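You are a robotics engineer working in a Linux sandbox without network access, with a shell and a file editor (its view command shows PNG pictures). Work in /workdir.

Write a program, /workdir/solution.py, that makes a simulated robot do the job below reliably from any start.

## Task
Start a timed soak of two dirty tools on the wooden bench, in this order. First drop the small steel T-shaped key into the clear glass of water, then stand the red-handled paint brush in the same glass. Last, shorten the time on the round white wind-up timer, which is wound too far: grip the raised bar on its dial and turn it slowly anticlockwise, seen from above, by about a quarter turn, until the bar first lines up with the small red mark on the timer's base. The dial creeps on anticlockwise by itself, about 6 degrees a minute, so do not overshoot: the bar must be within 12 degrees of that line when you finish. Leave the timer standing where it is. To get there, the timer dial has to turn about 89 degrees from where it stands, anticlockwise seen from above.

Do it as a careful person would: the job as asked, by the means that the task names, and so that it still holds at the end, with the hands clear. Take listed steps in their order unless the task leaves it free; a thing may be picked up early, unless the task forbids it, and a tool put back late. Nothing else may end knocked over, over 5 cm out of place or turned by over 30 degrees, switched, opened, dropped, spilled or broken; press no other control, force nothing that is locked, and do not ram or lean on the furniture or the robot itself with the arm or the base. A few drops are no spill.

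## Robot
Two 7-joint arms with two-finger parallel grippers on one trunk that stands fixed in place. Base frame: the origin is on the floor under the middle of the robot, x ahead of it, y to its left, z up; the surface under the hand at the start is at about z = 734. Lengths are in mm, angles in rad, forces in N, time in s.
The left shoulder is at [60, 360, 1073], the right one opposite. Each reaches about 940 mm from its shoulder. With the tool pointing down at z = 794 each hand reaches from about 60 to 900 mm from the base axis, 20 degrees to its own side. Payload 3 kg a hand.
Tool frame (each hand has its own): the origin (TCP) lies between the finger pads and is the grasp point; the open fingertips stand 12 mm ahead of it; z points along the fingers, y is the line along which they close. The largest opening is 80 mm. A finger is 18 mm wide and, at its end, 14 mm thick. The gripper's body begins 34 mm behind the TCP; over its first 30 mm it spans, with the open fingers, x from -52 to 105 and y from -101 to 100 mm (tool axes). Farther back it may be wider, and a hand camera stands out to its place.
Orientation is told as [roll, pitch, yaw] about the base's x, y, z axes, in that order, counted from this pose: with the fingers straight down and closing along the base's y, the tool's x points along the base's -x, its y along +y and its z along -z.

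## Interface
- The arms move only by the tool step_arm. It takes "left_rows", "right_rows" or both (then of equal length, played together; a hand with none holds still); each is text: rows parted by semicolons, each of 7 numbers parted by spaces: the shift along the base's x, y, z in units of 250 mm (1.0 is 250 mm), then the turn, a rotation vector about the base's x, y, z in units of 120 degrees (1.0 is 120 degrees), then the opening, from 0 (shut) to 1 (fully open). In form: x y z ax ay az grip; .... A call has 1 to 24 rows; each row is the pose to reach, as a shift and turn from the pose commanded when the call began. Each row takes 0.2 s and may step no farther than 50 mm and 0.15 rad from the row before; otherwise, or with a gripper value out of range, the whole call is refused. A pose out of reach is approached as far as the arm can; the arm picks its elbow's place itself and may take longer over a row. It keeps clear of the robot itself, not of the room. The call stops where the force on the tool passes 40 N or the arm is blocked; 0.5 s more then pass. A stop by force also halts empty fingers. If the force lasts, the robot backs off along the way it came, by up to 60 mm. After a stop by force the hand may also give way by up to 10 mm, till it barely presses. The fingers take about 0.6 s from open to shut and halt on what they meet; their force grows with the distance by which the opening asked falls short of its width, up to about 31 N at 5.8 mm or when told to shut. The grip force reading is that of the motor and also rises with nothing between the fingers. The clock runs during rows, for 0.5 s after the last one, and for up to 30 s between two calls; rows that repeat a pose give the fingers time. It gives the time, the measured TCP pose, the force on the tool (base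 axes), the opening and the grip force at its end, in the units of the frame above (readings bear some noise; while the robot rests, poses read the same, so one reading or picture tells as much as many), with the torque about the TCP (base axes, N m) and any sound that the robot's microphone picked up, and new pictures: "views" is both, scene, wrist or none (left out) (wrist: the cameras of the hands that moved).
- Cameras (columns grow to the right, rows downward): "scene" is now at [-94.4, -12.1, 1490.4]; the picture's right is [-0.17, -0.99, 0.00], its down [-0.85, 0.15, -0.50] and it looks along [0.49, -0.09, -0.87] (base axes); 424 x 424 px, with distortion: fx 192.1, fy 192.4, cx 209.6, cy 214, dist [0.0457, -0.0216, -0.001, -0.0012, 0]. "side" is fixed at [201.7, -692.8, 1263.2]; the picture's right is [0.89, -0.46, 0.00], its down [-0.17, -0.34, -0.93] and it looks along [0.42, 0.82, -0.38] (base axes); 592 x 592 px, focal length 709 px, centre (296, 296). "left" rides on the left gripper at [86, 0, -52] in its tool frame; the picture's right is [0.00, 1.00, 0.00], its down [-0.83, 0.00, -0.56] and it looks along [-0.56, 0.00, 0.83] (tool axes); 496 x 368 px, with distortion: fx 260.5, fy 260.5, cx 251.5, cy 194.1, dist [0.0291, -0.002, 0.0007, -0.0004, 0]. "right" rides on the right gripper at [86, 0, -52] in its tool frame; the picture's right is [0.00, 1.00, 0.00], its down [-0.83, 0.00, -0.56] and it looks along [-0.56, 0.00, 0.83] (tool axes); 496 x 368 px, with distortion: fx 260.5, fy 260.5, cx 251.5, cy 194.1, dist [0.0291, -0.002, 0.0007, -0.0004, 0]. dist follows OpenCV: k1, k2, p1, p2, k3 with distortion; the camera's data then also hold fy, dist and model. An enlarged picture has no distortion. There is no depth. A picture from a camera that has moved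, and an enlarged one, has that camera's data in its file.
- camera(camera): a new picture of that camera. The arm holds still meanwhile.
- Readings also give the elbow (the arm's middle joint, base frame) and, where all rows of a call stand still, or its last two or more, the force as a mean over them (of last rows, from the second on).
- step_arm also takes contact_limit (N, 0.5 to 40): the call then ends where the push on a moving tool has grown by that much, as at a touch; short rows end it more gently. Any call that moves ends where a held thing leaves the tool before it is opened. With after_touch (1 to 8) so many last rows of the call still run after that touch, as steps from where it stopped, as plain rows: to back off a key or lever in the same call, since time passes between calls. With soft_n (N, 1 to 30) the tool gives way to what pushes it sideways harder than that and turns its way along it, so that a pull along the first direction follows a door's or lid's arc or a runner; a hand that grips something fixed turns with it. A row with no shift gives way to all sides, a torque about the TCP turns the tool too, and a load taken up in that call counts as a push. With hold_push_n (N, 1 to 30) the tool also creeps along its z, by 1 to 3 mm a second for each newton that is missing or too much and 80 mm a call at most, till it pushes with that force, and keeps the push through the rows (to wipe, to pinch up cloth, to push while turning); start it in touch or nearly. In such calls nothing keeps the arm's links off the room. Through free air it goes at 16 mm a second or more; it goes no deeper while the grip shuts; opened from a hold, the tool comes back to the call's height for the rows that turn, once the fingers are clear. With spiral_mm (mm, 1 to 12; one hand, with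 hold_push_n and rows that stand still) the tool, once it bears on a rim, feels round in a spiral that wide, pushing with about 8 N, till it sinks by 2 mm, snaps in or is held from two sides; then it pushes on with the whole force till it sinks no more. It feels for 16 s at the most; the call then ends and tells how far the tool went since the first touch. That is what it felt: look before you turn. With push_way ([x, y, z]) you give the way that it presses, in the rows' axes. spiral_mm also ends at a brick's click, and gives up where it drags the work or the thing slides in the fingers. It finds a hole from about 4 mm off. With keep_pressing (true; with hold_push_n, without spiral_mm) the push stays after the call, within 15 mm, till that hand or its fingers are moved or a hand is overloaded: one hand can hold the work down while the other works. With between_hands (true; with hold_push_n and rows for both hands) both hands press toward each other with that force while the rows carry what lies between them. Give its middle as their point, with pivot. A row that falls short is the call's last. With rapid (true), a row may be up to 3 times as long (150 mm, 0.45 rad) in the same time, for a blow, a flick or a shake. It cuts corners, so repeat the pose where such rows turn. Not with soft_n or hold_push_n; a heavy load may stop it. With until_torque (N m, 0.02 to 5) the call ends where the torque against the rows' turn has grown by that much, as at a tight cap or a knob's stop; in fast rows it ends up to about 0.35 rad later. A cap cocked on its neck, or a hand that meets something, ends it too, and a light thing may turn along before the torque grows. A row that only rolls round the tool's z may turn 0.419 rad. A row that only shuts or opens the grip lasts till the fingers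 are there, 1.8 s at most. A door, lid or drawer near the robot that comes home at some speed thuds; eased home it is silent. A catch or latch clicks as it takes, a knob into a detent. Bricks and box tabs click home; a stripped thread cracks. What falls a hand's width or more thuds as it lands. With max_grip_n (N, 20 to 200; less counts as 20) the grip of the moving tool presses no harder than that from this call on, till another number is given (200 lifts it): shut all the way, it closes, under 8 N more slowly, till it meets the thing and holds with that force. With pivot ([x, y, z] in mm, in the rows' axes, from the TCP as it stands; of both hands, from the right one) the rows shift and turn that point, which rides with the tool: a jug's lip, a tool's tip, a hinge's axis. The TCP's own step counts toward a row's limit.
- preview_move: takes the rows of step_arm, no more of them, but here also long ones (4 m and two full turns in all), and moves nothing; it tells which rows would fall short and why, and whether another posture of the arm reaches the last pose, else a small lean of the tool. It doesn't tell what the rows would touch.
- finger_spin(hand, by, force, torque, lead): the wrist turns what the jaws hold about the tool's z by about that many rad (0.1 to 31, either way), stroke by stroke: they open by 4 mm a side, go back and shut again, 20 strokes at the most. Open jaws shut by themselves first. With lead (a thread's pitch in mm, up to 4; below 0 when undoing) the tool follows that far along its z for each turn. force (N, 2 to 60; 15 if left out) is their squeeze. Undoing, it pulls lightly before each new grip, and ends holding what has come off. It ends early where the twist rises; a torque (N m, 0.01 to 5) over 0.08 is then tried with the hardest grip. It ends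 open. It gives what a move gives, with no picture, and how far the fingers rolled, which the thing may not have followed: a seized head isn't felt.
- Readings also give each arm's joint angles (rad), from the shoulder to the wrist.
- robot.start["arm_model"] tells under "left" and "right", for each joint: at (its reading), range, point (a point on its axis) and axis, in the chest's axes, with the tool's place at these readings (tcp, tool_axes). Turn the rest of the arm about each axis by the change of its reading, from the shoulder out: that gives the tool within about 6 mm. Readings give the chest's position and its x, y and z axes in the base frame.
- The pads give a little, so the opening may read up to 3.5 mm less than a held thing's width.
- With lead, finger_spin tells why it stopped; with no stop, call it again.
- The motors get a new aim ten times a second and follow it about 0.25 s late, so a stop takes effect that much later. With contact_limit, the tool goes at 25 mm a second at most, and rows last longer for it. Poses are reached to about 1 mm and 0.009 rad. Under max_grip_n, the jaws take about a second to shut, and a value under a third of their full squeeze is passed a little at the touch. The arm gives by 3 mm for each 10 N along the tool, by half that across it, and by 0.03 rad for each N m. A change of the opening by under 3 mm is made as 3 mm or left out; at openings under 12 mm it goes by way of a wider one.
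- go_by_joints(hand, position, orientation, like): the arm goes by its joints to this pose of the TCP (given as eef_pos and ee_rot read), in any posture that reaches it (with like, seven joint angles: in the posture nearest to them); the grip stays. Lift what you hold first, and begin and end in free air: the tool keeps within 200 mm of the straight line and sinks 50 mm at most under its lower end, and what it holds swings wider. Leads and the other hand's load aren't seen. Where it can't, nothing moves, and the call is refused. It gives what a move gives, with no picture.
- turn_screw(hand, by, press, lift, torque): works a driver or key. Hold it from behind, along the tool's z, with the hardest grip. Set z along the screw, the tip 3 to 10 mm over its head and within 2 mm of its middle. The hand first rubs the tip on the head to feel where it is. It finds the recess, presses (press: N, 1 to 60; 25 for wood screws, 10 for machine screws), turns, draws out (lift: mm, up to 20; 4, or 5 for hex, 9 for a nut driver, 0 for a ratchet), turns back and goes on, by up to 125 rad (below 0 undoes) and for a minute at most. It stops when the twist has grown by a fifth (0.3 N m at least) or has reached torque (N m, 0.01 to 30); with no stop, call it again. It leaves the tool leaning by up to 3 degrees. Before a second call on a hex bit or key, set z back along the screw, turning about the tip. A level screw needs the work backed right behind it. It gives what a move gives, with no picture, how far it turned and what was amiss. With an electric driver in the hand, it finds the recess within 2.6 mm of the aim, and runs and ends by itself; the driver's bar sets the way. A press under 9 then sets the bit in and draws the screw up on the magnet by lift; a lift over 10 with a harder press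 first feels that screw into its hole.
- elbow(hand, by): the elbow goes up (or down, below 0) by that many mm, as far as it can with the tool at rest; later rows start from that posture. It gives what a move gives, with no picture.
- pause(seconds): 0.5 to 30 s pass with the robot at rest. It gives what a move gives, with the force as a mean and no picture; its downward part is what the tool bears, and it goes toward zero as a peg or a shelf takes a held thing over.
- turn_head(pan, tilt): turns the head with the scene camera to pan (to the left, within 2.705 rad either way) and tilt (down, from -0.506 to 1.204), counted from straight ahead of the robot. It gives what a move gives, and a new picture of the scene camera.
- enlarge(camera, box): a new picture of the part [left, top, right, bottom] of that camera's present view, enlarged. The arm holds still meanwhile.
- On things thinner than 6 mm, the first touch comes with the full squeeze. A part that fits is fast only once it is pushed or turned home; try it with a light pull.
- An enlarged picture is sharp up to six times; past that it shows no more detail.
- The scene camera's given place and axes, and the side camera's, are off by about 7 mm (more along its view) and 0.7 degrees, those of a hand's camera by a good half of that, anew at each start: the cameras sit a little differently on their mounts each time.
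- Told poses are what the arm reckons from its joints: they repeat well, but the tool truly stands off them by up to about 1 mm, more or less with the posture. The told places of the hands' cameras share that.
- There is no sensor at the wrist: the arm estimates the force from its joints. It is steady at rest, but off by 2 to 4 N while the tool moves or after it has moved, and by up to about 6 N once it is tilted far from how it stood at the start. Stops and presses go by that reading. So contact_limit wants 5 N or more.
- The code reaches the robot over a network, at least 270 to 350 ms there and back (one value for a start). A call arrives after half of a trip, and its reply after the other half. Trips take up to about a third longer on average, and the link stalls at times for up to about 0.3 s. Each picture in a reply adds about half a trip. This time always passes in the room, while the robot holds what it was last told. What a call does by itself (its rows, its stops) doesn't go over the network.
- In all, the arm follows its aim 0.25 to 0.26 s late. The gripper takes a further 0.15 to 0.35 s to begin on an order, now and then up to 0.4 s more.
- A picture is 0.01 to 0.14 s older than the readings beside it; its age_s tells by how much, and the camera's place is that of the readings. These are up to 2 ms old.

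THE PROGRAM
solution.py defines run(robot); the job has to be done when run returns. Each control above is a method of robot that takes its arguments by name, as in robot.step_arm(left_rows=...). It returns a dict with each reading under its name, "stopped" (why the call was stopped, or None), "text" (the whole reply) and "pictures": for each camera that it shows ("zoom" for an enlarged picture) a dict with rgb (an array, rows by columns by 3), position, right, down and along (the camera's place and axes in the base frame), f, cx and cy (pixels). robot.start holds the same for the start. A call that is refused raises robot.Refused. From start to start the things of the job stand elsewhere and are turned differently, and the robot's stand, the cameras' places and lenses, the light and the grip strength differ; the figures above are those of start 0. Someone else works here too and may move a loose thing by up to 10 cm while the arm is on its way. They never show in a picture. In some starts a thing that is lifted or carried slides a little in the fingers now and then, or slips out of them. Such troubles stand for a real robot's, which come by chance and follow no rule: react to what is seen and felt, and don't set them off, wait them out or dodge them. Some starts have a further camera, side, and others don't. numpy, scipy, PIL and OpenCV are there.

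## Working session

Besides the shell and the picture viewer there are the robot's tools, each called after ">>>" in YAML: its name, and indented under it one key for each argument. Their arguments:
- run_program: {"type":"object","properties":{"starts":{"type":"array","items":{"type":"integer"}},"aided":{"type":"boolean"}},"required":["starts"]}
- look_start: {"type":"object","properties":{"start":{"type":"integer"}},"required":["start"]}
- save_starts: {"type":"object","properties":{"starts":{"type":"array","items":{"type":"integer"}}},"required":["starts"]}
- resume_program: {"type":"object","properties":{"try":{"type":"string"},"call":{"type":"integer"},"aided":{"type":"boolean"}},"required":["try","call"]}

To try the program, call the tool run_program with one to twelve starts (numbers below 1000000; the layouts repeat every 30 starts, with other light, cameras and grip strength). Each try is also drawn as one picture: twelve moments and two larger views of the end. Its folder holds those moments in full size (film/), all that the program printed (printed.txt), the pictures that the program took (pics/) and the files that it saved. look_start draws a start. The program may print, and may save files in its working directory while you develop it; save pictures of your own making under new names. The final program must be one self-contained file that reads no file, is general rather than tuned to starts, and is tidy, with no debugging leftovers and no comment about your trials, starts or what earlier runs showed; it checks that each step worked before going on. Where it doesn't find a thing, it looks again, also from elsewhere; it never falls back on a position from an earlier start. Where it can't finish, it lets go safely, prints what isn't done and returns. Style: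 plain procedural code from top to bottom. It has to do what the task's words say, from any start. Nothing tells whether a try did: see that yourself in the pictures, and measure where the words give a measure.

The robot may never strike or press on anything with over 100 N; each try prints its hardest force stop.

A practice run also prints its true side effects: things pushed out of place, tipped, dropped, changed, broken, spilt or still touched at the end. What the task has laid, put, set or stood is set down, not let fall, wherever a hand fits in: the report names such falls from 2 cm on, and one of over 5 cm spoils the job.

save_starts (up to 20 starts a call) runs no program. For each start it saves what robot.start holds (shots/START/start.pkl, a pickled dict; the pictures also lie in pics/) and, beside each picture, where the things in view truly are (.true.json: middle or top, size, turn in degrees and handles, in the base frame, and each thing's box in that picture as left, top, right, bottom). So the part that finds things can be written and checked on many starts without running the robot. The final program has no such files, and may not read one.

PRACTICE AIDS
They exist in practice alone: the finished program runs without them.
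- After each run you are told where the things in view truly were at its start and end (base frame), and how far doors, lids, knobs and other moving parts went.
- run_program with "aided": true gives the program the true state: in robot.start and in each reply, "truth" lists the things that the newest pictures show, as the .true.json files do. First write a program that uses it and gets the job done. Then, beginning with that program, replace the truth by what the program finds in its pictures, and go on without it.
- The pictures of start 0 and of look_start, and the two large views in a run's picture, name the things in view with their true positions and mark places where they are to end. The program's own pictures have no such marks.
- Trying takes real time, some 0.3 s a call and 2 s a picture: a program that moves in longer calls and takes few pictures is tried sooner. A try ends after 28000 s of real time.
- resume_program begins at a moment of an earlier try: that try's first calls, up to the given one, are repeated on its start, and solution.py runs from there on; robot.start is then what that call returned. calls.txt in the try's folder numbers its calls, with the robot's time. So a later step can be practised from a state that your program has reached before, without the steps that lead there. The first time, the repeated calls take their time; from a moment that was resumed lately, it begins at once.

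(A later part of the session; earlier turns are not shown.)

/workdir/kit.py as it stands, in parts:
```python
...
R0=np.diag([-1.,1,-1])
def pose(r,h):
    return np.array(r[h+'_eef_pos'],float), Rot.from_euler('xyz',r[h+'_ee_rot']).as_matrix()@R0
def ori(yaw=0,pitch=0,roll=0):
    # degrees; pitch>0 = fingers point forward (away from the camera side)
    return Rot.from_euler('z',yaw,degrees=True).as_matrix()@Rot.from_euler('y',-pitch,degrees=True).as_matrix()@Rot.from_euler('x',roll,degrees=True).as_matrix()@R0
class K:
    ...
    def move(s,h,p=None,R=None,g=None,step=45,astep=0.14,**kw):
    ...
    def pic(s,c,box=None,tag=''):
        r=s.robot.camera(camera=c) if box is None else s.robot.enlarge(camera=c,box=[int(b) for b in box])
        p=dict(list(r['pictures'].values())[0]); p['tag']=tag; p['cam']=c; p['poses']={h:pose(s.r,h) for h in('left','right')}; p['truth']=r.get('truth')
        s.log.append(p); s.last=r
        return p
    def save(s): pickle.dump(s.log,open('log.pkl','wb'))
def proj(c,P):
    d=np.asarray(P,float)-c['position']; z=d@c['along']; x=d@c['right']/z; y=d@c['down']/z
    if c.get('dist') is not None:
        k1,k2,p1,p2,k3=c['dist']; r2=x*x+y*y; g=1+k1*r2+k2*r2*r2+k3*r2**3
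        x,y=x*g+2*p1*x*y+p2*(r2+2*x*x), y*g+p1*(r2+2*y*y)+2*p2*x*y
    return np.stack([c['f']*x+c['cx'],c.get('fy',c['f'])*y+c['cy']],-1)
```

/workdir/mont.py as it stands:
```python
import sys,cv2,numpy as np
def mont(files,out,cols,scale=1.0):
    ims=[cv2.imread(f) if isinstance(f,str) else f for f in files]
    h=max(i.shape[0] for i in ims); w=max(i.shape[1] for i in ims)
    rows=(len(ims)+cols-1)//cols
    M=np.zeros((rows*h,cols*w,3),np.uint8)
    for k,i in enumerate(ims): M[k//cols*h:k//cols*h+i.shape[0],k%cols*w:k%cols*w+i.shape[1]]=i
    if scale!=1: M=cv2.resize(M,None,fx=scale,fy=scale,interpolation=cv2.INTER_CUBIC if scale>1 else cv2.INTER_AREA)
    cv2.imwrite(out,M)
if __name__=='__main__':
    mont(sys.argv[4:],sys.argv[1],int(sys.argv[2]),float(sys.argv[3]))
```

>>> run_program:
  starts: [0]
  aided: true

```text
start 0: the program ran to its end; ended at 50 s after 36 calls; force stops 0; side effects: none; picture: runs/003_start0/film.png
truly, at the start (base frame, mm): small steel t key middle [636.0, -59.0, 738.0], turned 86.0 degrees; glass tumbler middle [545.0, -58.0, 780.0], turned -90.0 degrees; medium red paint brush middle [591.0, 66.0, 741.0], turned 31.0 degrees; timer dial middle [667.0, -163.0, 763.0], turned to 268.8 degrees (shut 0.0, open 330.0); black webbing strap middle [566.0, 212.0, 743.0], its own corners [[564.0, 84.0, 735.0], [556.0, 244.0, 747.0], [537.0, 268.0, 741.0], [534.0, 91.0, 735.0]], 88% lying open; pale grey light switch middle [577.0, 248.0, 740.0], turned -73.0 degrees; big led bulb middle [670.0, 65.0, 766.0], turned -76.0 degrees; brown capacitor middle [640.0, -265.0, 757.0], turned -64.0 degrees; brown capacitor middle [649.0, -260.0, 757.0], turned -63.0 degrees; blue bottle opener middle [696.0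, 207.0, 736.0], turned -150.0 degrees; red perfume bottle middle [721.0, 279.0, 749.0], turned 35.0 degrees; keyboard power slider middle [626.0, -245.0, 751.0], slid to 0.0 (shut 0.0, open 5.0); green aaa battery middle [661.0, -250.0, 747.0], turned -63.0 degrees; grey aaa battery middle [641.0, -211.0, 747.0], turned -63.0 degrees; black keyboard middle [646.0, -321.0, 745.0], turned -63.0 degrees; round wind-up timer middle [667.0, -163.0, 747.0], turned -63.0 degrees
truly, at the end (base frame, mm): small steel t key middle [636.0, -59.0, 738.0], turned 86.0 degrees; glass tumbler middle [545.0, -58.0, 780.0], turned -90.0 degrees; medium red paint brush middle [591.0, 66.0, 741.0], turned 31.0 degrees; timer dial middle [667.0, -163.0, 763.0], turned to 263.8 degrees (shut 0.0, open 330.0); black webbing strap middle [566.0, 212.0, 743.0], its own corners [[564.0, 84.0, 735.0], [556.0, 244.0, 747.0], [537.0, 268.0, 741.0], [534.0, 91.0, 735.0]], 88% lying open; pale grey light switch middle [577.0, 248.0, 740.0], turned -73.0 degrees; black aerial middle [520.0, 400.0, 740.0], turned -90.0 degrees; red perfume bottle middle [721.0, 279.0, 749.0], turned 35.0 degrees; blue bottle opener middle [696.0, 207.0, 736.0], turned -150.0 degrees; big led bulb middle [670.0, 65.0, 766.0], turned -76.0 degrees; round yellow sticker middle [696.0, 420.0, 762.0], its own corners [[685.0, 431.0, 762.0], [685.0, 409.0, 762.0], [711.0, 409.0, 762.0], [711.0, 431.0, 762.0]], 100% lying open; white power adapter middle [696.0, 421.0, 748.0], turned -90.0 degrees; black power adapter middle [601.0, 11.0, 749.0], turned 176.0 degrees; black trim bar middle [638.0, 507.0, 741.0], turned -159.0 degrees; round wind-up timer middle [667.0, -163.0, 747.0], turned -63.0 degrees; grey aaa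 battery middle [641.0, -211.0, 747.0], turned -63.0 degrees
truly, parts that move: timer dial turns from 0 (shut) to 330 (open) degrees: 268.8 at the start, 263.8 to 268.8 on the way, 263.8 at the end; keyboard power slider slides from 0 (shut) to 5 (open) mm: 0 at the start, 0 to 0 on the way, 0 at the end; carriage guide rod slides from 0 (shut) to 26 (open) mm: 0 at the start, 0 to 0 on the way, 0 at the end; keyboard battery spring slides from 0 (shut) to 6 (open) mm: 2.6 at the start, 2.6 to 2.6 on the way, 2.6 at the end
 'right_gripper_width', 'right_grip_force', 'right_joint angles', 'right_elbow', 'chest position', 'chest axes', 'head pan, tilt', 'truth', 'pictures', 'arm_model'])
move left t 1.5 [ 520.  350. 1100.] err [ 0.2 -0.4  0.1] 0.005 F [0.6, 0.2, 0.6] w 80.1 None
move right t 3.7 [ 667. -163.  900.] err [0.1 0.5 0.7] 0.0 F [2.7, 0.3, 1.0] w 80.1 None
t: 3.7
left_eef_pos: [519.8, 349.7, 1100.3]
left_ee_rot: [0.0, 0.0, 0.0]
left_contact_force: [1.5, 1.0, 2.2]
left_torque: [-0.02, -0.01, 0.09]
left_gripper_width: 80.1
left_grip_force: 0.1
left_joint angles: [0.084, -0.286, -0.058, 2.304, -0.017, 1.122, 0.035]
left_elbow: [49.9, 364.8, 1399.1]
right_eef_pos: [667.1, -162.5, 900.7]
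right_ee_rot: [0.0, 0.0, 0.0]
right_contact_force: [2.7, 0.3, 1.0]
right_torque: [0.03, 0.4, -0.24]
right_gripper_width: 80.1
right_grip_force: 0.0
right_joint angles: [0.211, 0.478, 0.112, 1.866, -0.072, 0.803, 0.361]
right_elbow: [270.9, -305.1, 1316.0]
right joints allow a turn about the tool's z of: [2.269, -4.538]
chest position: [-0.3, -0.0, 1072.8]
chest axes: [[1.0, 0.0, 0.0003], [0.0, 1.0, 0.0], [-0.0003, 0.0, 1.0]]
head pan, tilt: [-0.171, 1.049]
2.98 times; it has an f, cx and cy of its own dict_keys(['stopped', 'text', '2.98 times; it has an f, cx and cy of its own', 'truth', 'pictures'])
move right t 6.1 [ 600. -163.  880.] err [-0.2 -0.6 -0.3] 0.005 F [1.8, 1.8, -1.1] w 80.1 None
move right t 9.8 [ 660. -190.  900.] err [-0.2  0.3 -0.2] 0.004 F [0.2, 0.4, 0.0] w 80.1 None
move right t 14.9 [ 660. -120.  920.] err [0.4 0.2 0.3] 0.006 F [2.3, 1.1, -0.7] w 80.1 None
move right t 18.2 [640. -60. 920.] err [ 0.1 -0.3  0.3] 0.007 F [2.7, 1.7, 1.2] w 80.1 None
move right t 20.4 [520. -60. 900.] err [-0.9 -0.4 -0.4] 0.006 F [3.0, 0.8, 0.1] w 80.1 None
move right t 23.3 [ 500. -300. 1000.] err [ 0.2  0.6 -0.5] 0.006 F [2.1, 1.5, 0.2] w 80.1 None
move left t 26.4 [590.  80. 930.] err [-0.4  0.1  1.2] 0.004 F [1.1, -0.4, -0.3] w 80.1 None
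move left t 30.8 [620. 130. 860.] err [ 0.6 -0.4 -0.9] 0.002 F [0.6, -0.8, 1.2] w 80.1 None
move left t 35.1 [560.  60. 900.] err [0.4 0.  0. ] 0.005 F [1.0, 0.6, -0.1] w 80.1 None
move left t 37.7 [ 520.  250. 1000.] err [-0.9  0.6  0.3] 0.006 F [0.9, -0.1, 0.9] w 80.1 None
move right t 41.1 [ 520. -100. 1100.] err [-0.9 -0.2  0.7] 0.01 F [0.9, 1.8, -0.2] w 80.1 None
move left t 44.7 [ 520.  250. 1000.] err [ 0.2  0.3 -1. ] 0.005 F [0.2, -0.8, 0.8] w 80.1 None
move left t 49.8 [ 520.  250. 1000.] err [0.1 0.  0.4] 0.003 F [0.6, -0.2, 1.1] w 0.0 None
```

```bash
cd /workdir; ls runs/003_start0 runs/003_start0/pics; cat runs/003_start0/calls.txt | head -20
```

```text
runs/003_start0:
calls.txt
film
film.png
log.pkl
pics
printed.txt
solution.py

runs/003_start0/pics:
000_left.json
000_left.png
000_right.json
000_right.png
000_scene.json
000_scene.png
000_side.json
000_side.png
003_right.json
003_right.png
004_zoom.json
004_zoom.png
007_right.json
007_right.png
008_zoom.json
008_zoom.png
010_right.json
010_right.png
011_zoom.json
011_zoom.png
014_right.json
014_right.png
015_zoom.json
015_zoom.png
017_right.json
017_right.png
018_zoom.json
018_zoom.png
021_right.json
021_right.png
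022_zoom.json
022_zoom.png
026_left.json
026_left.png
027_zoom.json
027_zoom.png
029_left.json
029_left.png
030_zoom.json
030_zoom.png
033_left.json
033_left.png
034_zoom.json
034_zoom.png
038_right.json
038_right.png
041_right.json
041_right.png
044_right.json
044_right.png
1 1.5 s step_arm
2 3.7 s step_arm
3 4.0 s camera
4 4.4 s enlarge
5 6.1 s step_arm
6 6.4 s camera
7 6.8 s enlarge
8 9.8 s step_arm
9 10.1 s camera
10 10.5 s enlarge
11 14.9 s step_arm
12 15.2 s camera
13 15.7 s enlarge
14 18.2 s step_arm
15 18.5 s camera
16 18.9 s enlarge
17 20.4 s step_arm
18 20.7 s camera
19 21.1 s enlarge
20 23.3 s step_arm
```

```bash
cd /workdir; P=runs/003_start0/pics; cat $P/004_zoom.json; python3 -c "
import cv2;print(cv2.imread('$P/004_zoom.png').shape)"; python3 mont.py view/a.png 3 1 $P/{004,008,011,015,018,022,027,030,034}_zoom.png; python3 mont.py view/b.png 3 1 $P/{003,007,010,014,017,021}_right.png $P/{026,029,033}_left.png $P/{038,041,044}_right.png
```

```text
{"position": [578.4, -164.2, 950.8], "right": [0.0015, 1.0, 0.0017], "down": [0.8275, -0.0022, 0.5615], "along": [0.5615, 0.0006, -0.8275], "f": 777.4, "cx": 245.0, "cy": 312.4, "age_s": 0.03}(369, 496, 3)
```

View /workdir/view/a.png

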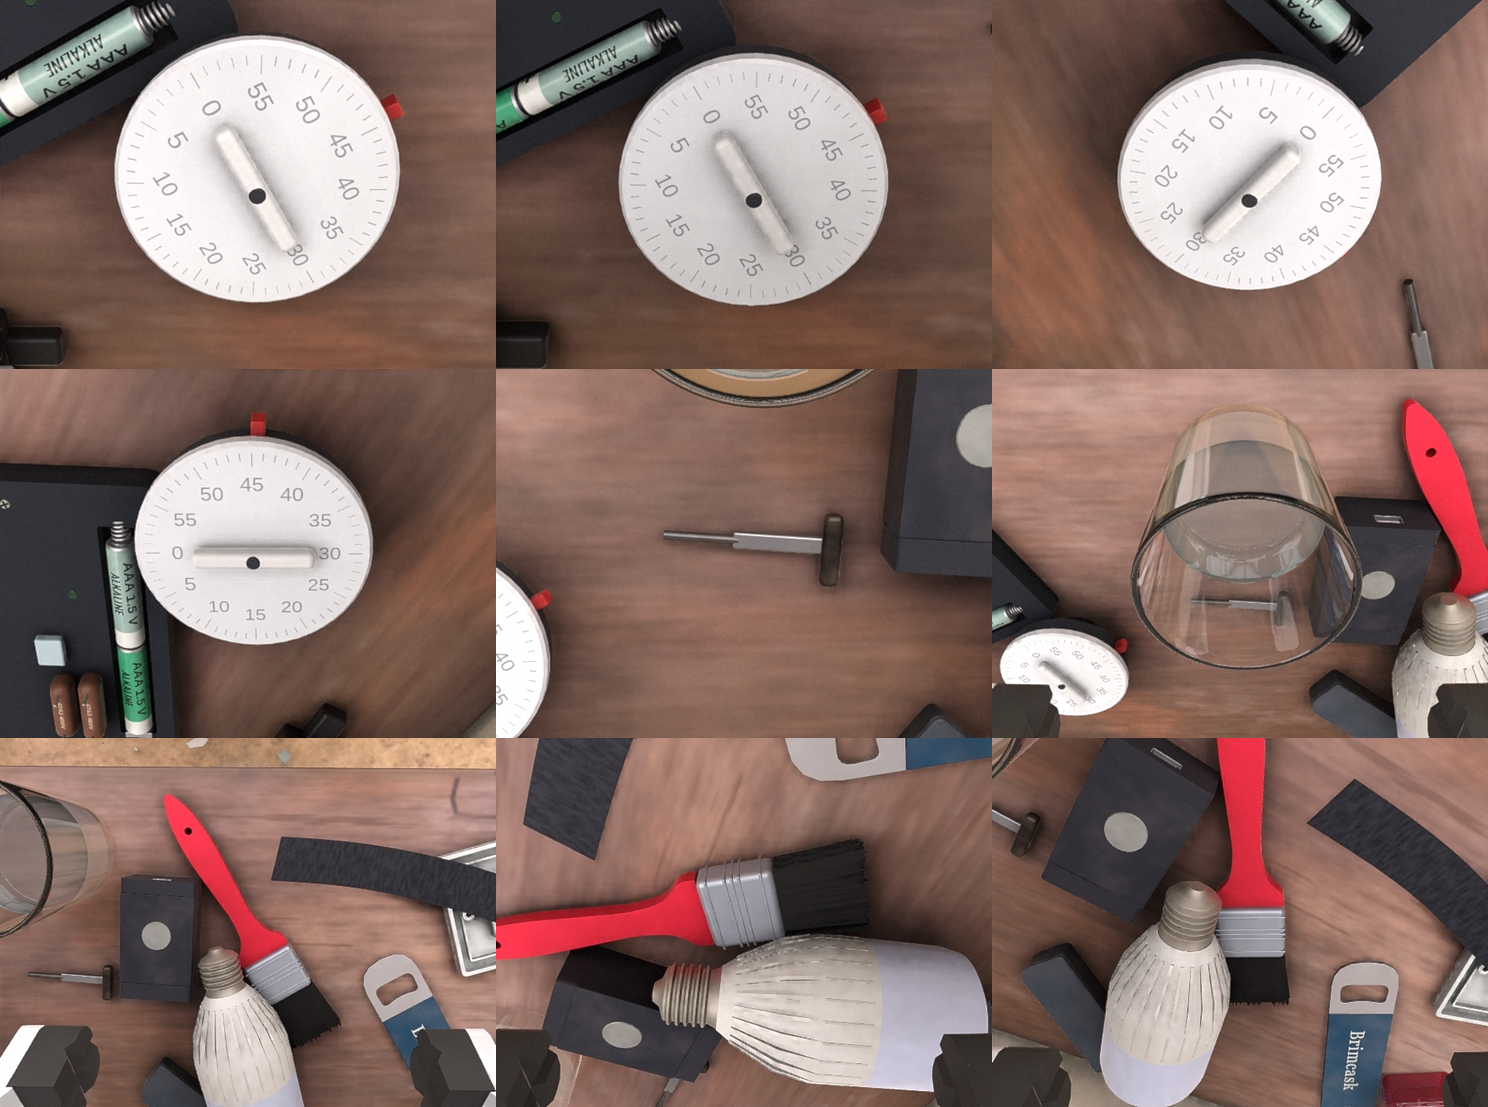

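View /workdir/view/b.png

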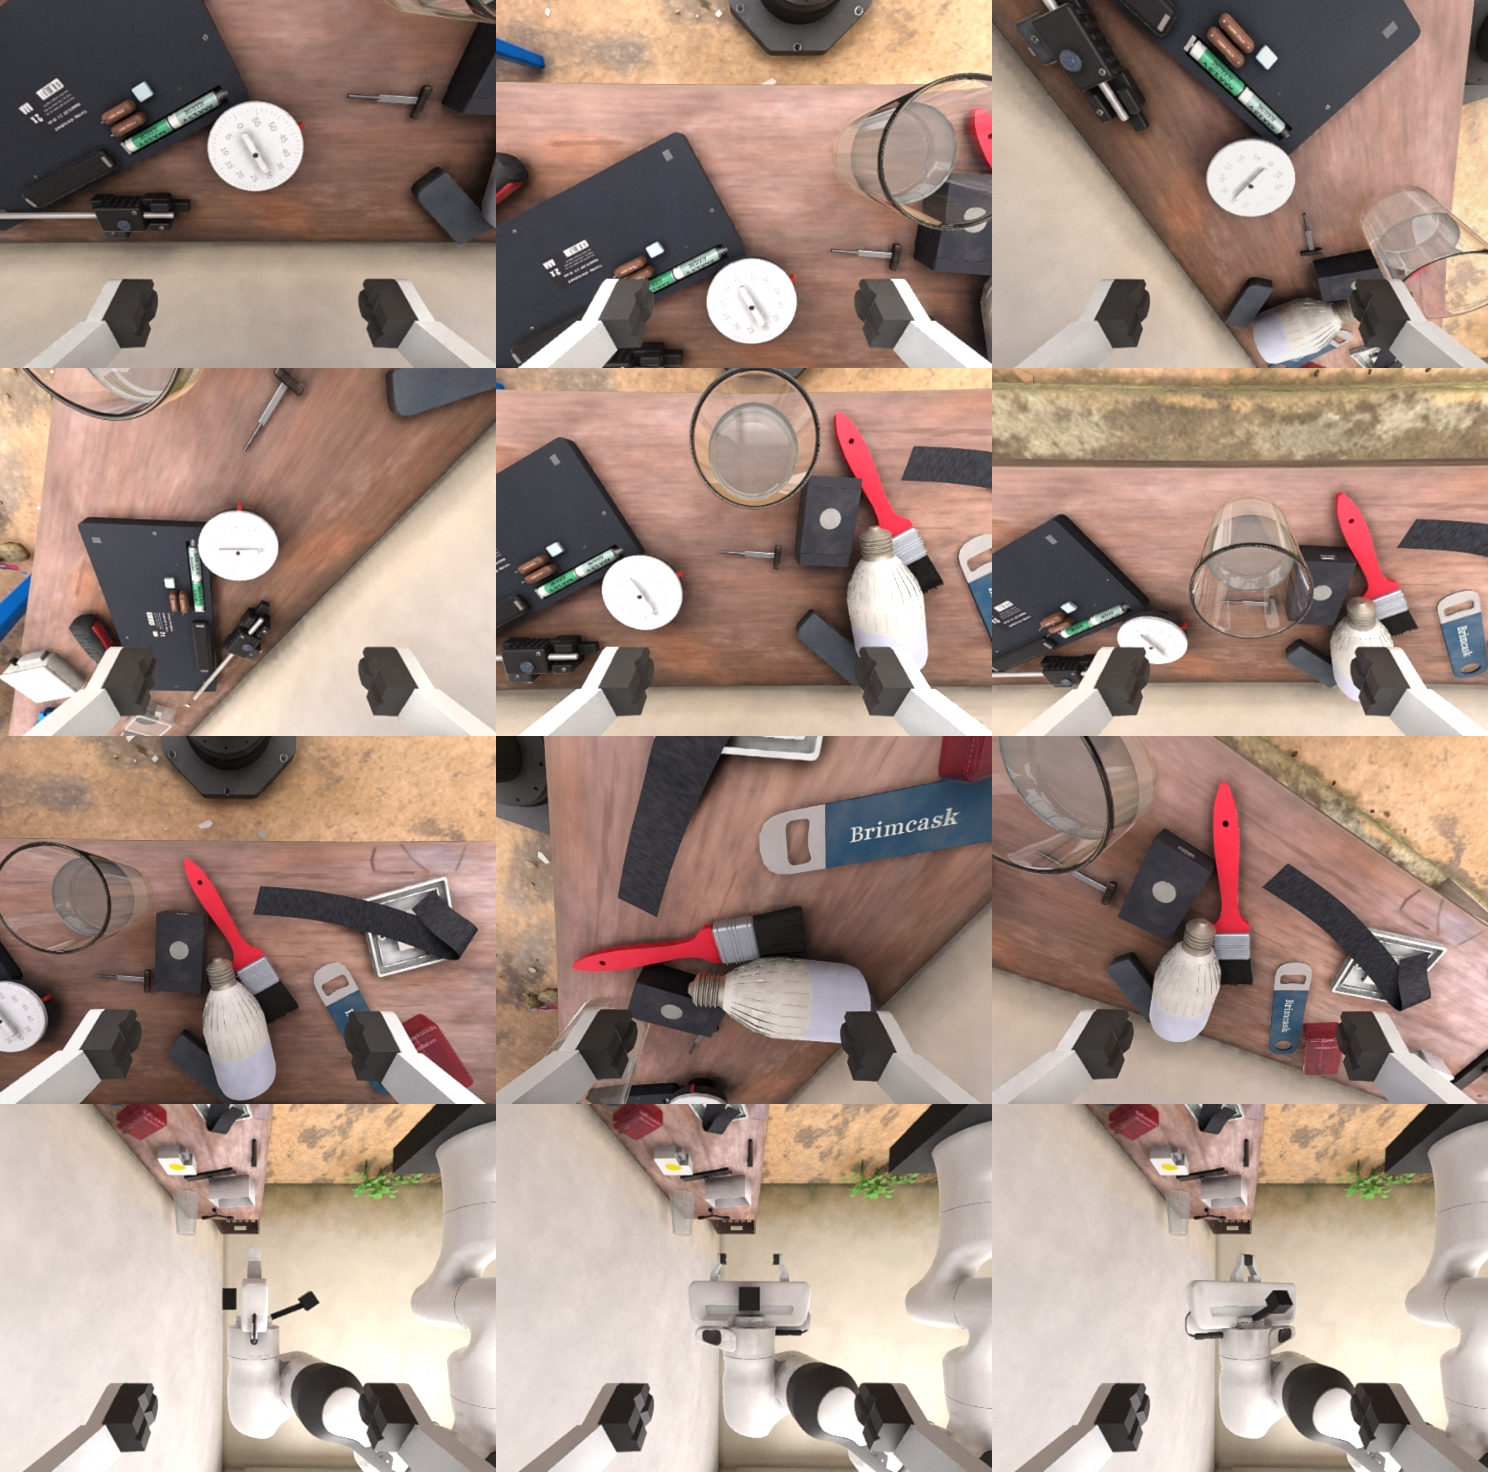

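```bash
cd /workdir; cat > e2.py <<'E'
def run(robot):
    k=K(robot)
    def zoom(h,P,half,tag):
        c=k.pic(h,tag=tag); u,v=proj(c,P)
        k.pic(h,[u-half*4/3,v-half,u+half*4/3,v+half],tag+'z')
    k.move('left',[520,300,1000],ori(0,0))
    k.move('right',[520,-250,1115],ori(90,56))
    zoom('right',[490,300,1040],42,'side')
    zoom('right',[520,300,1010],22,'side')
    zoom('right',[490,300,1130],90,'side')
    k.move('left',[520,300,1000],ori(-90,0))
    zoom('right',[520,300,1050],46,'back')
    zoom('right',[520,300,1010],26,'back')
    k.move('left',g=30); robot.pause(seconds=1)
    zoom('right',[520,300,1010],26,'back')
    k.move('left',g=0); robot.pause(seconds=1)
    zoom('right',[520,300,1010],26,'back')
    k.move('left',[520,300,1000],ori(-180,0))
    zoom('right',[550,300,1040],42,'side2')
    k.move('left',[520,300,1000],ori(-90,0))
    k.move('left',[520,300,1000],ori(60,0))
    zoom('right',[520,300,1040],46,'front')
    k.move('left',[520,300,1000],ori(-90,0))
    k.move('left',[520,250,1060],ori(-90,80))
    zoom('right',[520,280,1050],50,'below')
    k.save()
E
cat kit.py e2.py > solution.py
```

```text
(no output)
```

>>> run_program:
  starts: [0]

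```text
start 0: the program ran to its end; ended at 42 s after 32 calls; force stops 0; side effects: none; picture: runs/004_start0/film.png
truly, at the start (base frame, mm): small steel t key middle [636.0, -59.0, 738.0], turned 86.0 degrees; glass tumbler middle [545.0, -58.0, 780.0], turned -90.0 degrees; medium red paint brush middle [591.0, 66.0, 741.0], turned 31.0 degrees; timer dial middle [667.0, -163.0, 763.0], turned to 268.8 degrees (shut 0.0, open 330.0); black webbing strap middle [566.0, 212.0, 743.0], its own corners [[564.0, 84.0, 735.0], [556.0, 244.0, 747.0], [537.0, 268.0, 741.0], [534.0, 91.0, 735.0]], 88% lying open; pale grey light switch middle [577.0, 248.0, 740.0], turned -73.0 degrees; big led bulb middle [670.0, 65.0, 766.0], turned -76.0 degrees; brown capacitor middle [640.0, -265.0, 757.0], turned -64.0 degrees; brown capacitor middle [649.0, -260.0, 757.0], turned -63.0 degrees; blue bottle opener middle [696.0, 207.0, 736.0], turned -150.0 degrees; red perfume bottle middle [721.0, 279.0, 749.0], turned 35.0 degrees; keyboard power slider middle [626.0, -245.0, 751.0], slid to 0.0 (shut 0.0, open 5.0); green aaa battery middle [661.0, -250.0, 747.0], turned -63.0 degrees; grey aaa battery middle [641.0, -211.0, 747.0], turned -63.0 degrees; black keyboard middle [646.0, -321.0, 745.0], turned -63.0 degrees; round wind-up timer middle [667.0, -163.0, 747.0], turned -63.0 degrees
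truly, at the end (base frame, mm): small steel t key middle [636.0, -59.0, 738.0], turned 86.0 degrees; glass tumbler middle [545.0, -58.0, 780.0], turned -90.0 degrees; medium red paint brush middle [591.0, 66.0, 741.0], turned 31.0 degrees; timer dial middle [667.0, -163.0, 763.0], turned to 264.6 degrees (shut 0.0, open 330.0); black webbing strap middle [566.0, 212.0, 743.0], its own corners [[564.0, 84.0, 735.0], [556.0, 244.0, 747.0], [537.0, 268.0, 741.0], [534.0, 91.0, 735.0]], 88% lying open; pale grey light switch middle [577.0, 248.0, 740.0], turned -73.0 degrees; black aerial middle [520.0, 400.0, 740.0], turned -90.0 degrees; red perfume bottle middle [721.0, 279.0, 749.0], turned 35.0 degrees; blue bottle opener middle [696.0, 207.0, 736.0], turned -150.0 degrees; keyboard power slider middle [626.0, -245.0, 751.0], slid to 0.0 (shut 0.0, open 5.0); brown capacitor middle [640.0, -265.0, 757.0], turned -64.0 degrees; big led bulb middle [670.0, 65.0, 766.0], turned -76.0 degrees; brown capacitor middle [649.0, -260.0, 757.0], turned -63.0 degrees; round yellow sticker middle [696.0, 420.0, 762.0], its own corners [[685.0, 431.0, 762.0], [685.0, 409.0, 762.0], [711.0, 409.0, 762.0], [711.0, 431.0, 762.0]], 100% lying open; grey aaa battery middle [641.0, -211.0, 747.0], turned -63.0 degrees; green aaa battery middle [661.0, -250.0, 747.0], turned -63.0 degrees
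truly, parts that move: timer dial turns from 0 (shut) to 330 (open) degrees: 268.8 at the start, 264.6 to 268.8 on the way, 264.6 at the end; keyboard power slider slides from 0 (shut) to 5 (open) mm: 0 at the start, 0 to 0 on the way, 0 at the end
move left t 1.5 [ 520.  300. 1000.] err [-0.1 -0.3 -0.5] 0.003 F [0.3, 0.3, 0.9] w 80.1 None
move right t 4.9 [ 520. -250. 1115.] err [-0.6  0.4  0.2] 0.009 F [1.4, 2.2, 0.1] w 80.1 None
move left t 10.7 [ 520.  300. 1000.] err [ 0.1  0.1 -0.4] 0.005 F [-0.2, -0.6, 0.8] w 80.1 None
move left t 13.8 [520.1 300.1 999.6] err [ 0.  -0.2  0. ] 0.004 F [-0.2, -0.7, 0.9] w 30.6 None
move left t 17.9 [520.1 299.9 999.6] err [0. 0. 0.] 0.0 F [-0.1, -0.6, 0.9] w 0.0 None
move left t 23.7 [ 520.  300. 1000.] err [0.2 0.5 0.3] 0.008 F [1.6, -0.7, 0.4] w 0.0 None
move left t 27.8 [ 520.  300. 1000.] err [-0.4 -0.1  0.2] 0.009 F [1.4, 0.2, -0.2] w 0.0 None
move left t 32.4 [ 520.  300. 1000.] err [-0.3  0.2  0. ] 0.002 F [0.6, 0.0, 0.8] w 0.0 None
move left t 37.8 [ 520.  300. 1000.] err [ 0.4 -0.1 -0.3] 0.011 F [0.5, -0.7, 1.5] w 0.0 None
move left t 40.8 [ 520.  250. 1060.] err [ 0.5 -0.3  1.1] 0.005 F [6.5, -0.1, -0.5] w 0.0 None
```

```bash
cd /workdir; cat > hv.py <<'E'
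import pickle,numpy as np,cv2
from kit import *
from mont import mont
L=pickle.load(open('runs/004_start0/log.pkl','rb'))
Z=[c for c in L if c['tag'].endswith('z')]
def rect(c,ax,lim,s):
    p,R=c['poses']['left']
    a=np.arange(lim[0],lim[1],1/s); z=np.arange(lim[2],lim[3],1/s)
    A,ZZ=np.meshgrid(a,z)
    P=p+A[...,None]*R[:,ax]+ZZ[...,None]*R[:,2]
    uv=proj(c,P).astype(np.float32)
    im=cv2.remap(c['rgb'][...,::-1].copy(),uv[...,0],uv[...,1],cv2.INTER_CUBIC)
    for v in range(-300,300,10):
        if lim[0]<=v<lim[1]:
            x=int((v-lim[0])*s); ov=im.copy(); cv2.line(ov,(x,0),(x,im.shape[0]),(0,0,255) if v%50==0 else (255,100,0),1); im=cv2.addWeighted(ov,.35,im,.65,0)
            if v%20==0: cv2.putText(im,str(v),(x,10),0,.35,(0,0,160))
        if lim[2]<=v<lim[3]:
            y=int((v-lim[2])*s); ov=im.copy(); cv2.line(ov,(0,y),(im.shape[1],y),(0,0,255) if v%50==0 else (255,100,0),1); im=cv2.addWeighted(ov,.35,im,.65,0)
            if v%20==0: cv2.putText(im,str(v),(0,y),0,.35,(0,0,160))
    return im
mont([rect(Z[0],0,(-70,120,-130,20),4),rect(Z[3],1,(-120,120,-140,20),3.2),rect(Z[4],1,(-65,65,-60,20),5.5),rect(Z[6],1,(-65,65,-60,20),5.5)],'view/a.png',2)
mont([Z[i]['rgb'][...,::-1] for i in (1,2,5,7,8,9)],'view/b.png',3)
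E
python3 hv.py
```

```text
(no output)
```

View /workdir/view/a.png

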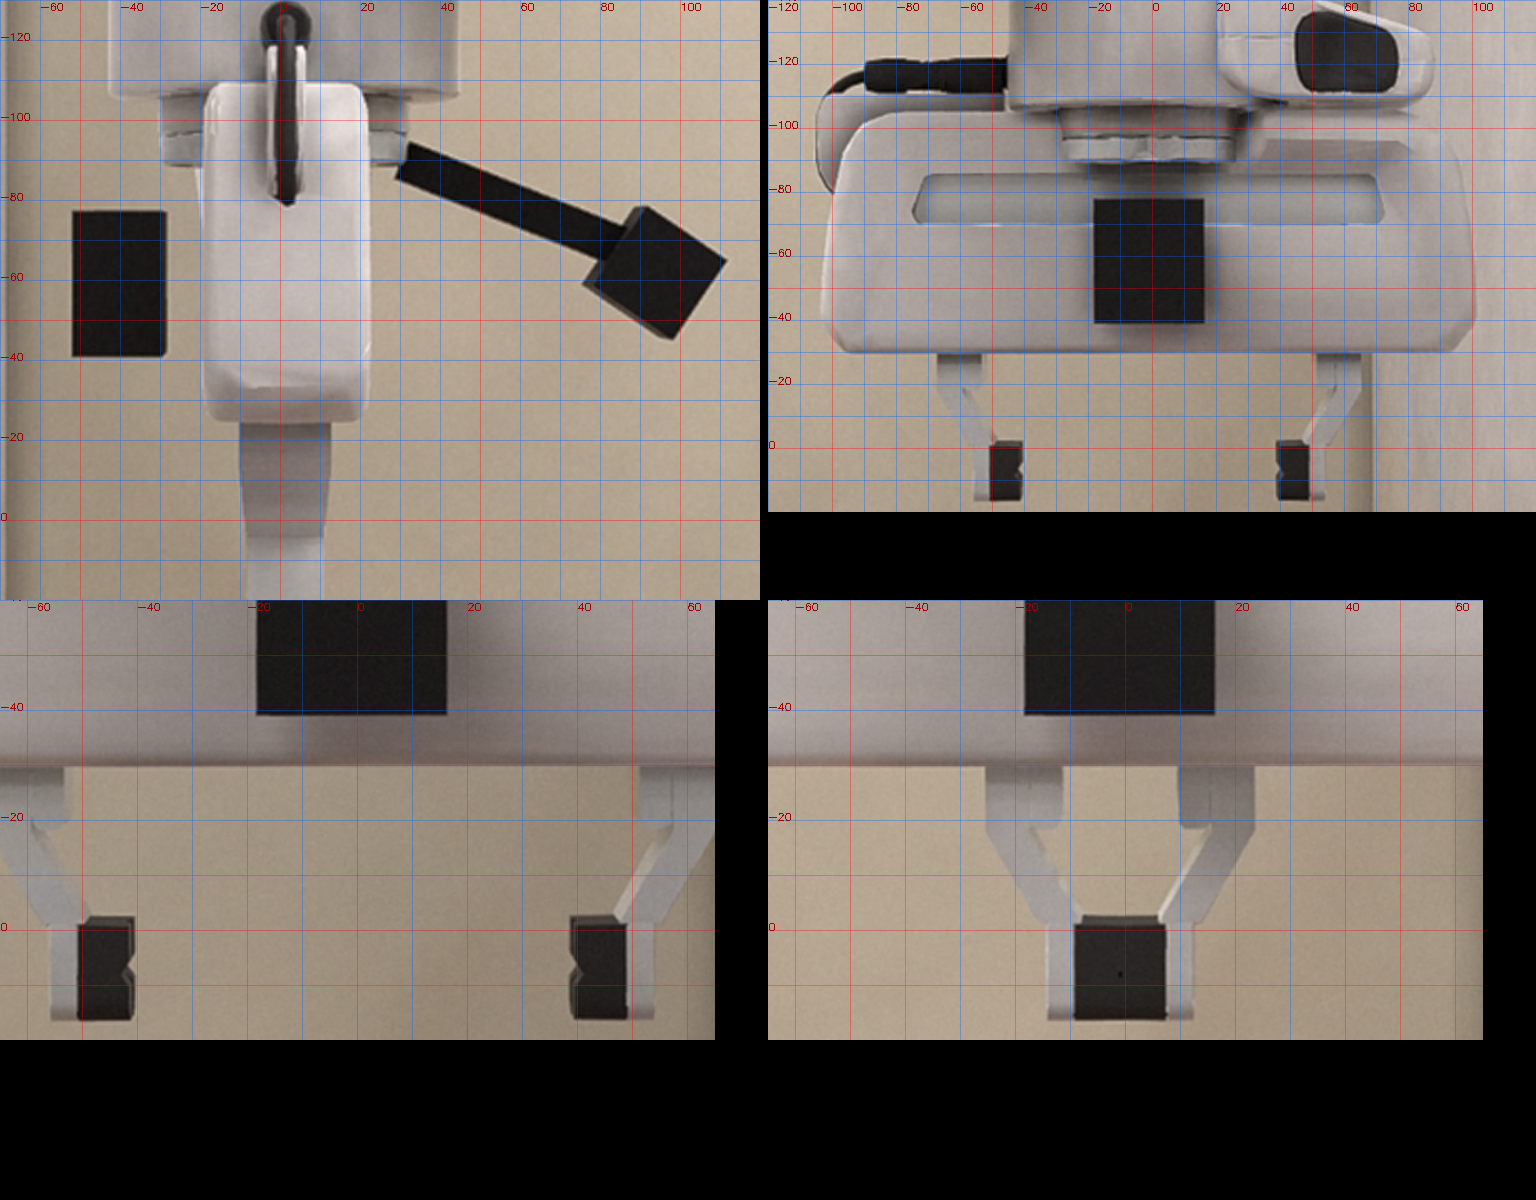

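View /workdir/view/b.png

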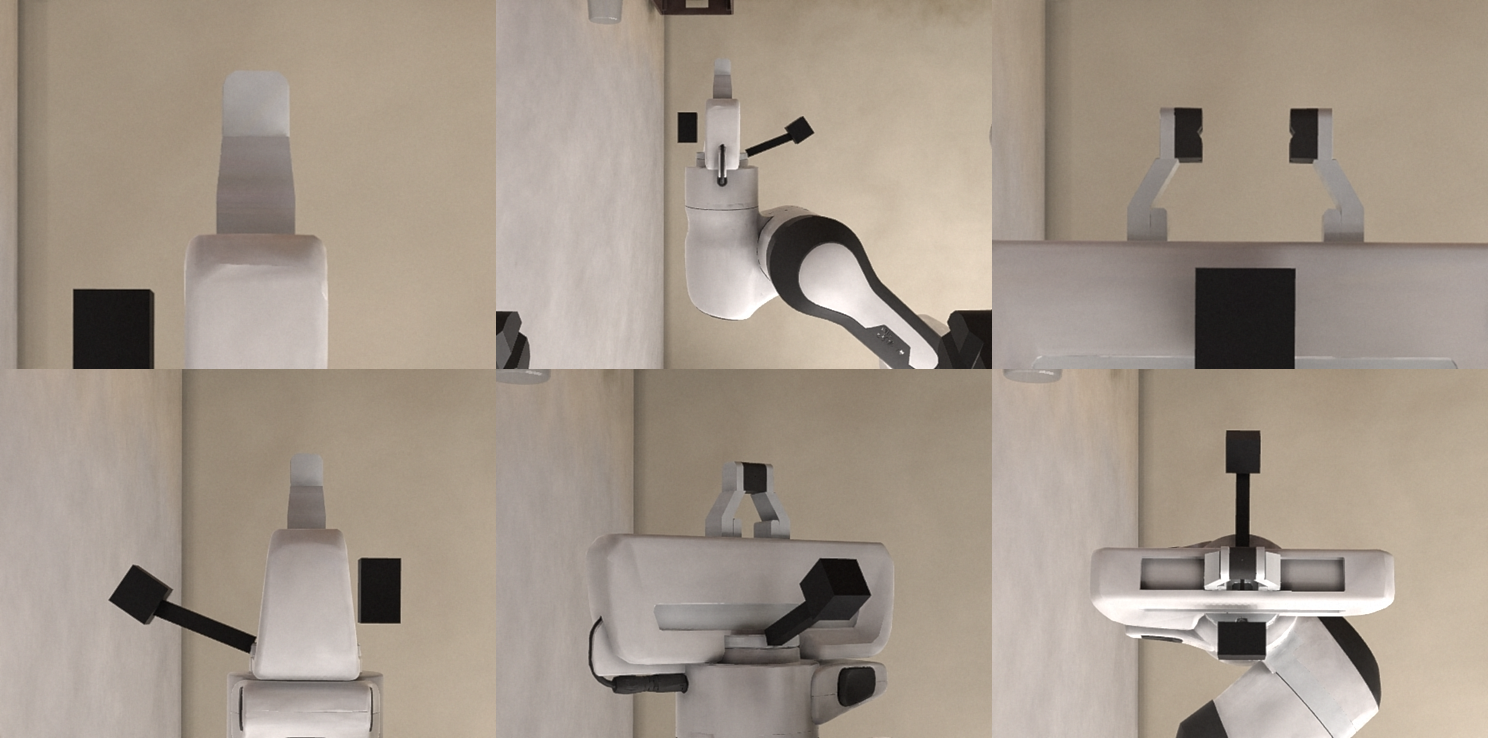

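```bash
cd /workdir; cat >> kit.py <<'E'
def st2R(sw,tw):
    return Rot.from_rotvec([sw[0],sw[1],0]).as_matrix()@Rot.from_euler('z',tw).as_matrix()@R0
def R2st(R,h):
    z=R[:,2]; ax=np.cross([0,0,-1],z); s=np.linalg.norm(ax); sw=ax/max(s,1e-9)*np.arctan2(s,-z[2])
    Q=Rot.from_rotvec(-sw).as_matrix()@R@R0; tw=np.arctan2(Q[1,0],Q[0,0])
    mid=np.radians(80)*(1 if h=='right' else -1)
    return sw[:2],(tw-mid+np.pi)%(2*np.pi)-np.pi+mid
def go(k,h,p,R,g=None,step=45,astep=0.13,**kw):
    p0,Q0=pose(k.r,h); p=np.array(p,float)
    if g is not None: k.grip[h]=g/80
    s0,t0=R2st(Q0,h); s1,t1=R2st(R,h)
    n=int(max(1,np.ceil(np.linalg.norm(p-p0)/step),np.ceil(np.hypot(np.linalg.norm(s1-s0),t1-t0)/astep)))
    P=[(p0+(p-p0)*i/n,st2R(s0+(s1-s0)*i/n,t0+(t1-t0)*i/n)) for i in range(1,n+1)]
    for a in range(0,n,21):
        p0,Q0=pose(k.r,h)
        rows=';'.join(' '.join('%.5f'%v for v in [*((q-p0)/250),*(Rot.from_matrix(Q@Q0.T).as_rotvec()/(2*np.pi/3)),k.grip[h]]) for q,Q in P[a:a+21])
        k.r=k.robot.step_arm(**{h+'_rows':rows},**kw)
        if k.r['stopped']: break
    p1,Q1=pose(k.r,h)
    print('go',h,'t',k.r['t'],p.round(1),'err',(p1-p).round(1),round(np.linalg.norm(Rot.from_matrix(R@Q1.T).as_rotvec()),3),'F',k.r[h+'_contact_force'],'q',k.r[h+'_joint angles'],k.r['stopped'])
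    return k.r
E
cat > e3.py <<'E'
def run(robot):
    k=K(robot)
    T={t['name']:np.array(t['centre']) for t in robot.start['truth']}
    for h in ('left','right'):
        p=dict(robot.start['pictures'][h]); p.update(tag='start',cam=h,poses={g:pose(k.r,g) for g in('left','right')},truth=robot.start['truth']); k.log.append(p)
    tm=T['timer dial']; br=T['medium red paint brush']
    go(k,'left',[450,380,1050],ori(0))
    for h,sg,C in (('right',1,tm+[-40,85,0]),('left',-1,br+[0,-40,0])):
        for yaw,pitch,r in ((-45,-12,30),(10,5,45),(60,-10,30),(115,-5,40),(170,-22,10),(225,-15,25)):
            y=np.radians(sg*yaw)
            go(k,h,[C[0]-r*np.cos(y),C[1]-r*np.sin(y),950],ori(sg*yaw,pitch))
            k.pic(h,tag='ring')
        go(k,h,[450,-sg*380,1050],ori(sg*150))
    k.save()
E
cat kit.py e3.py > solution.py
```

```text
(no output)
```

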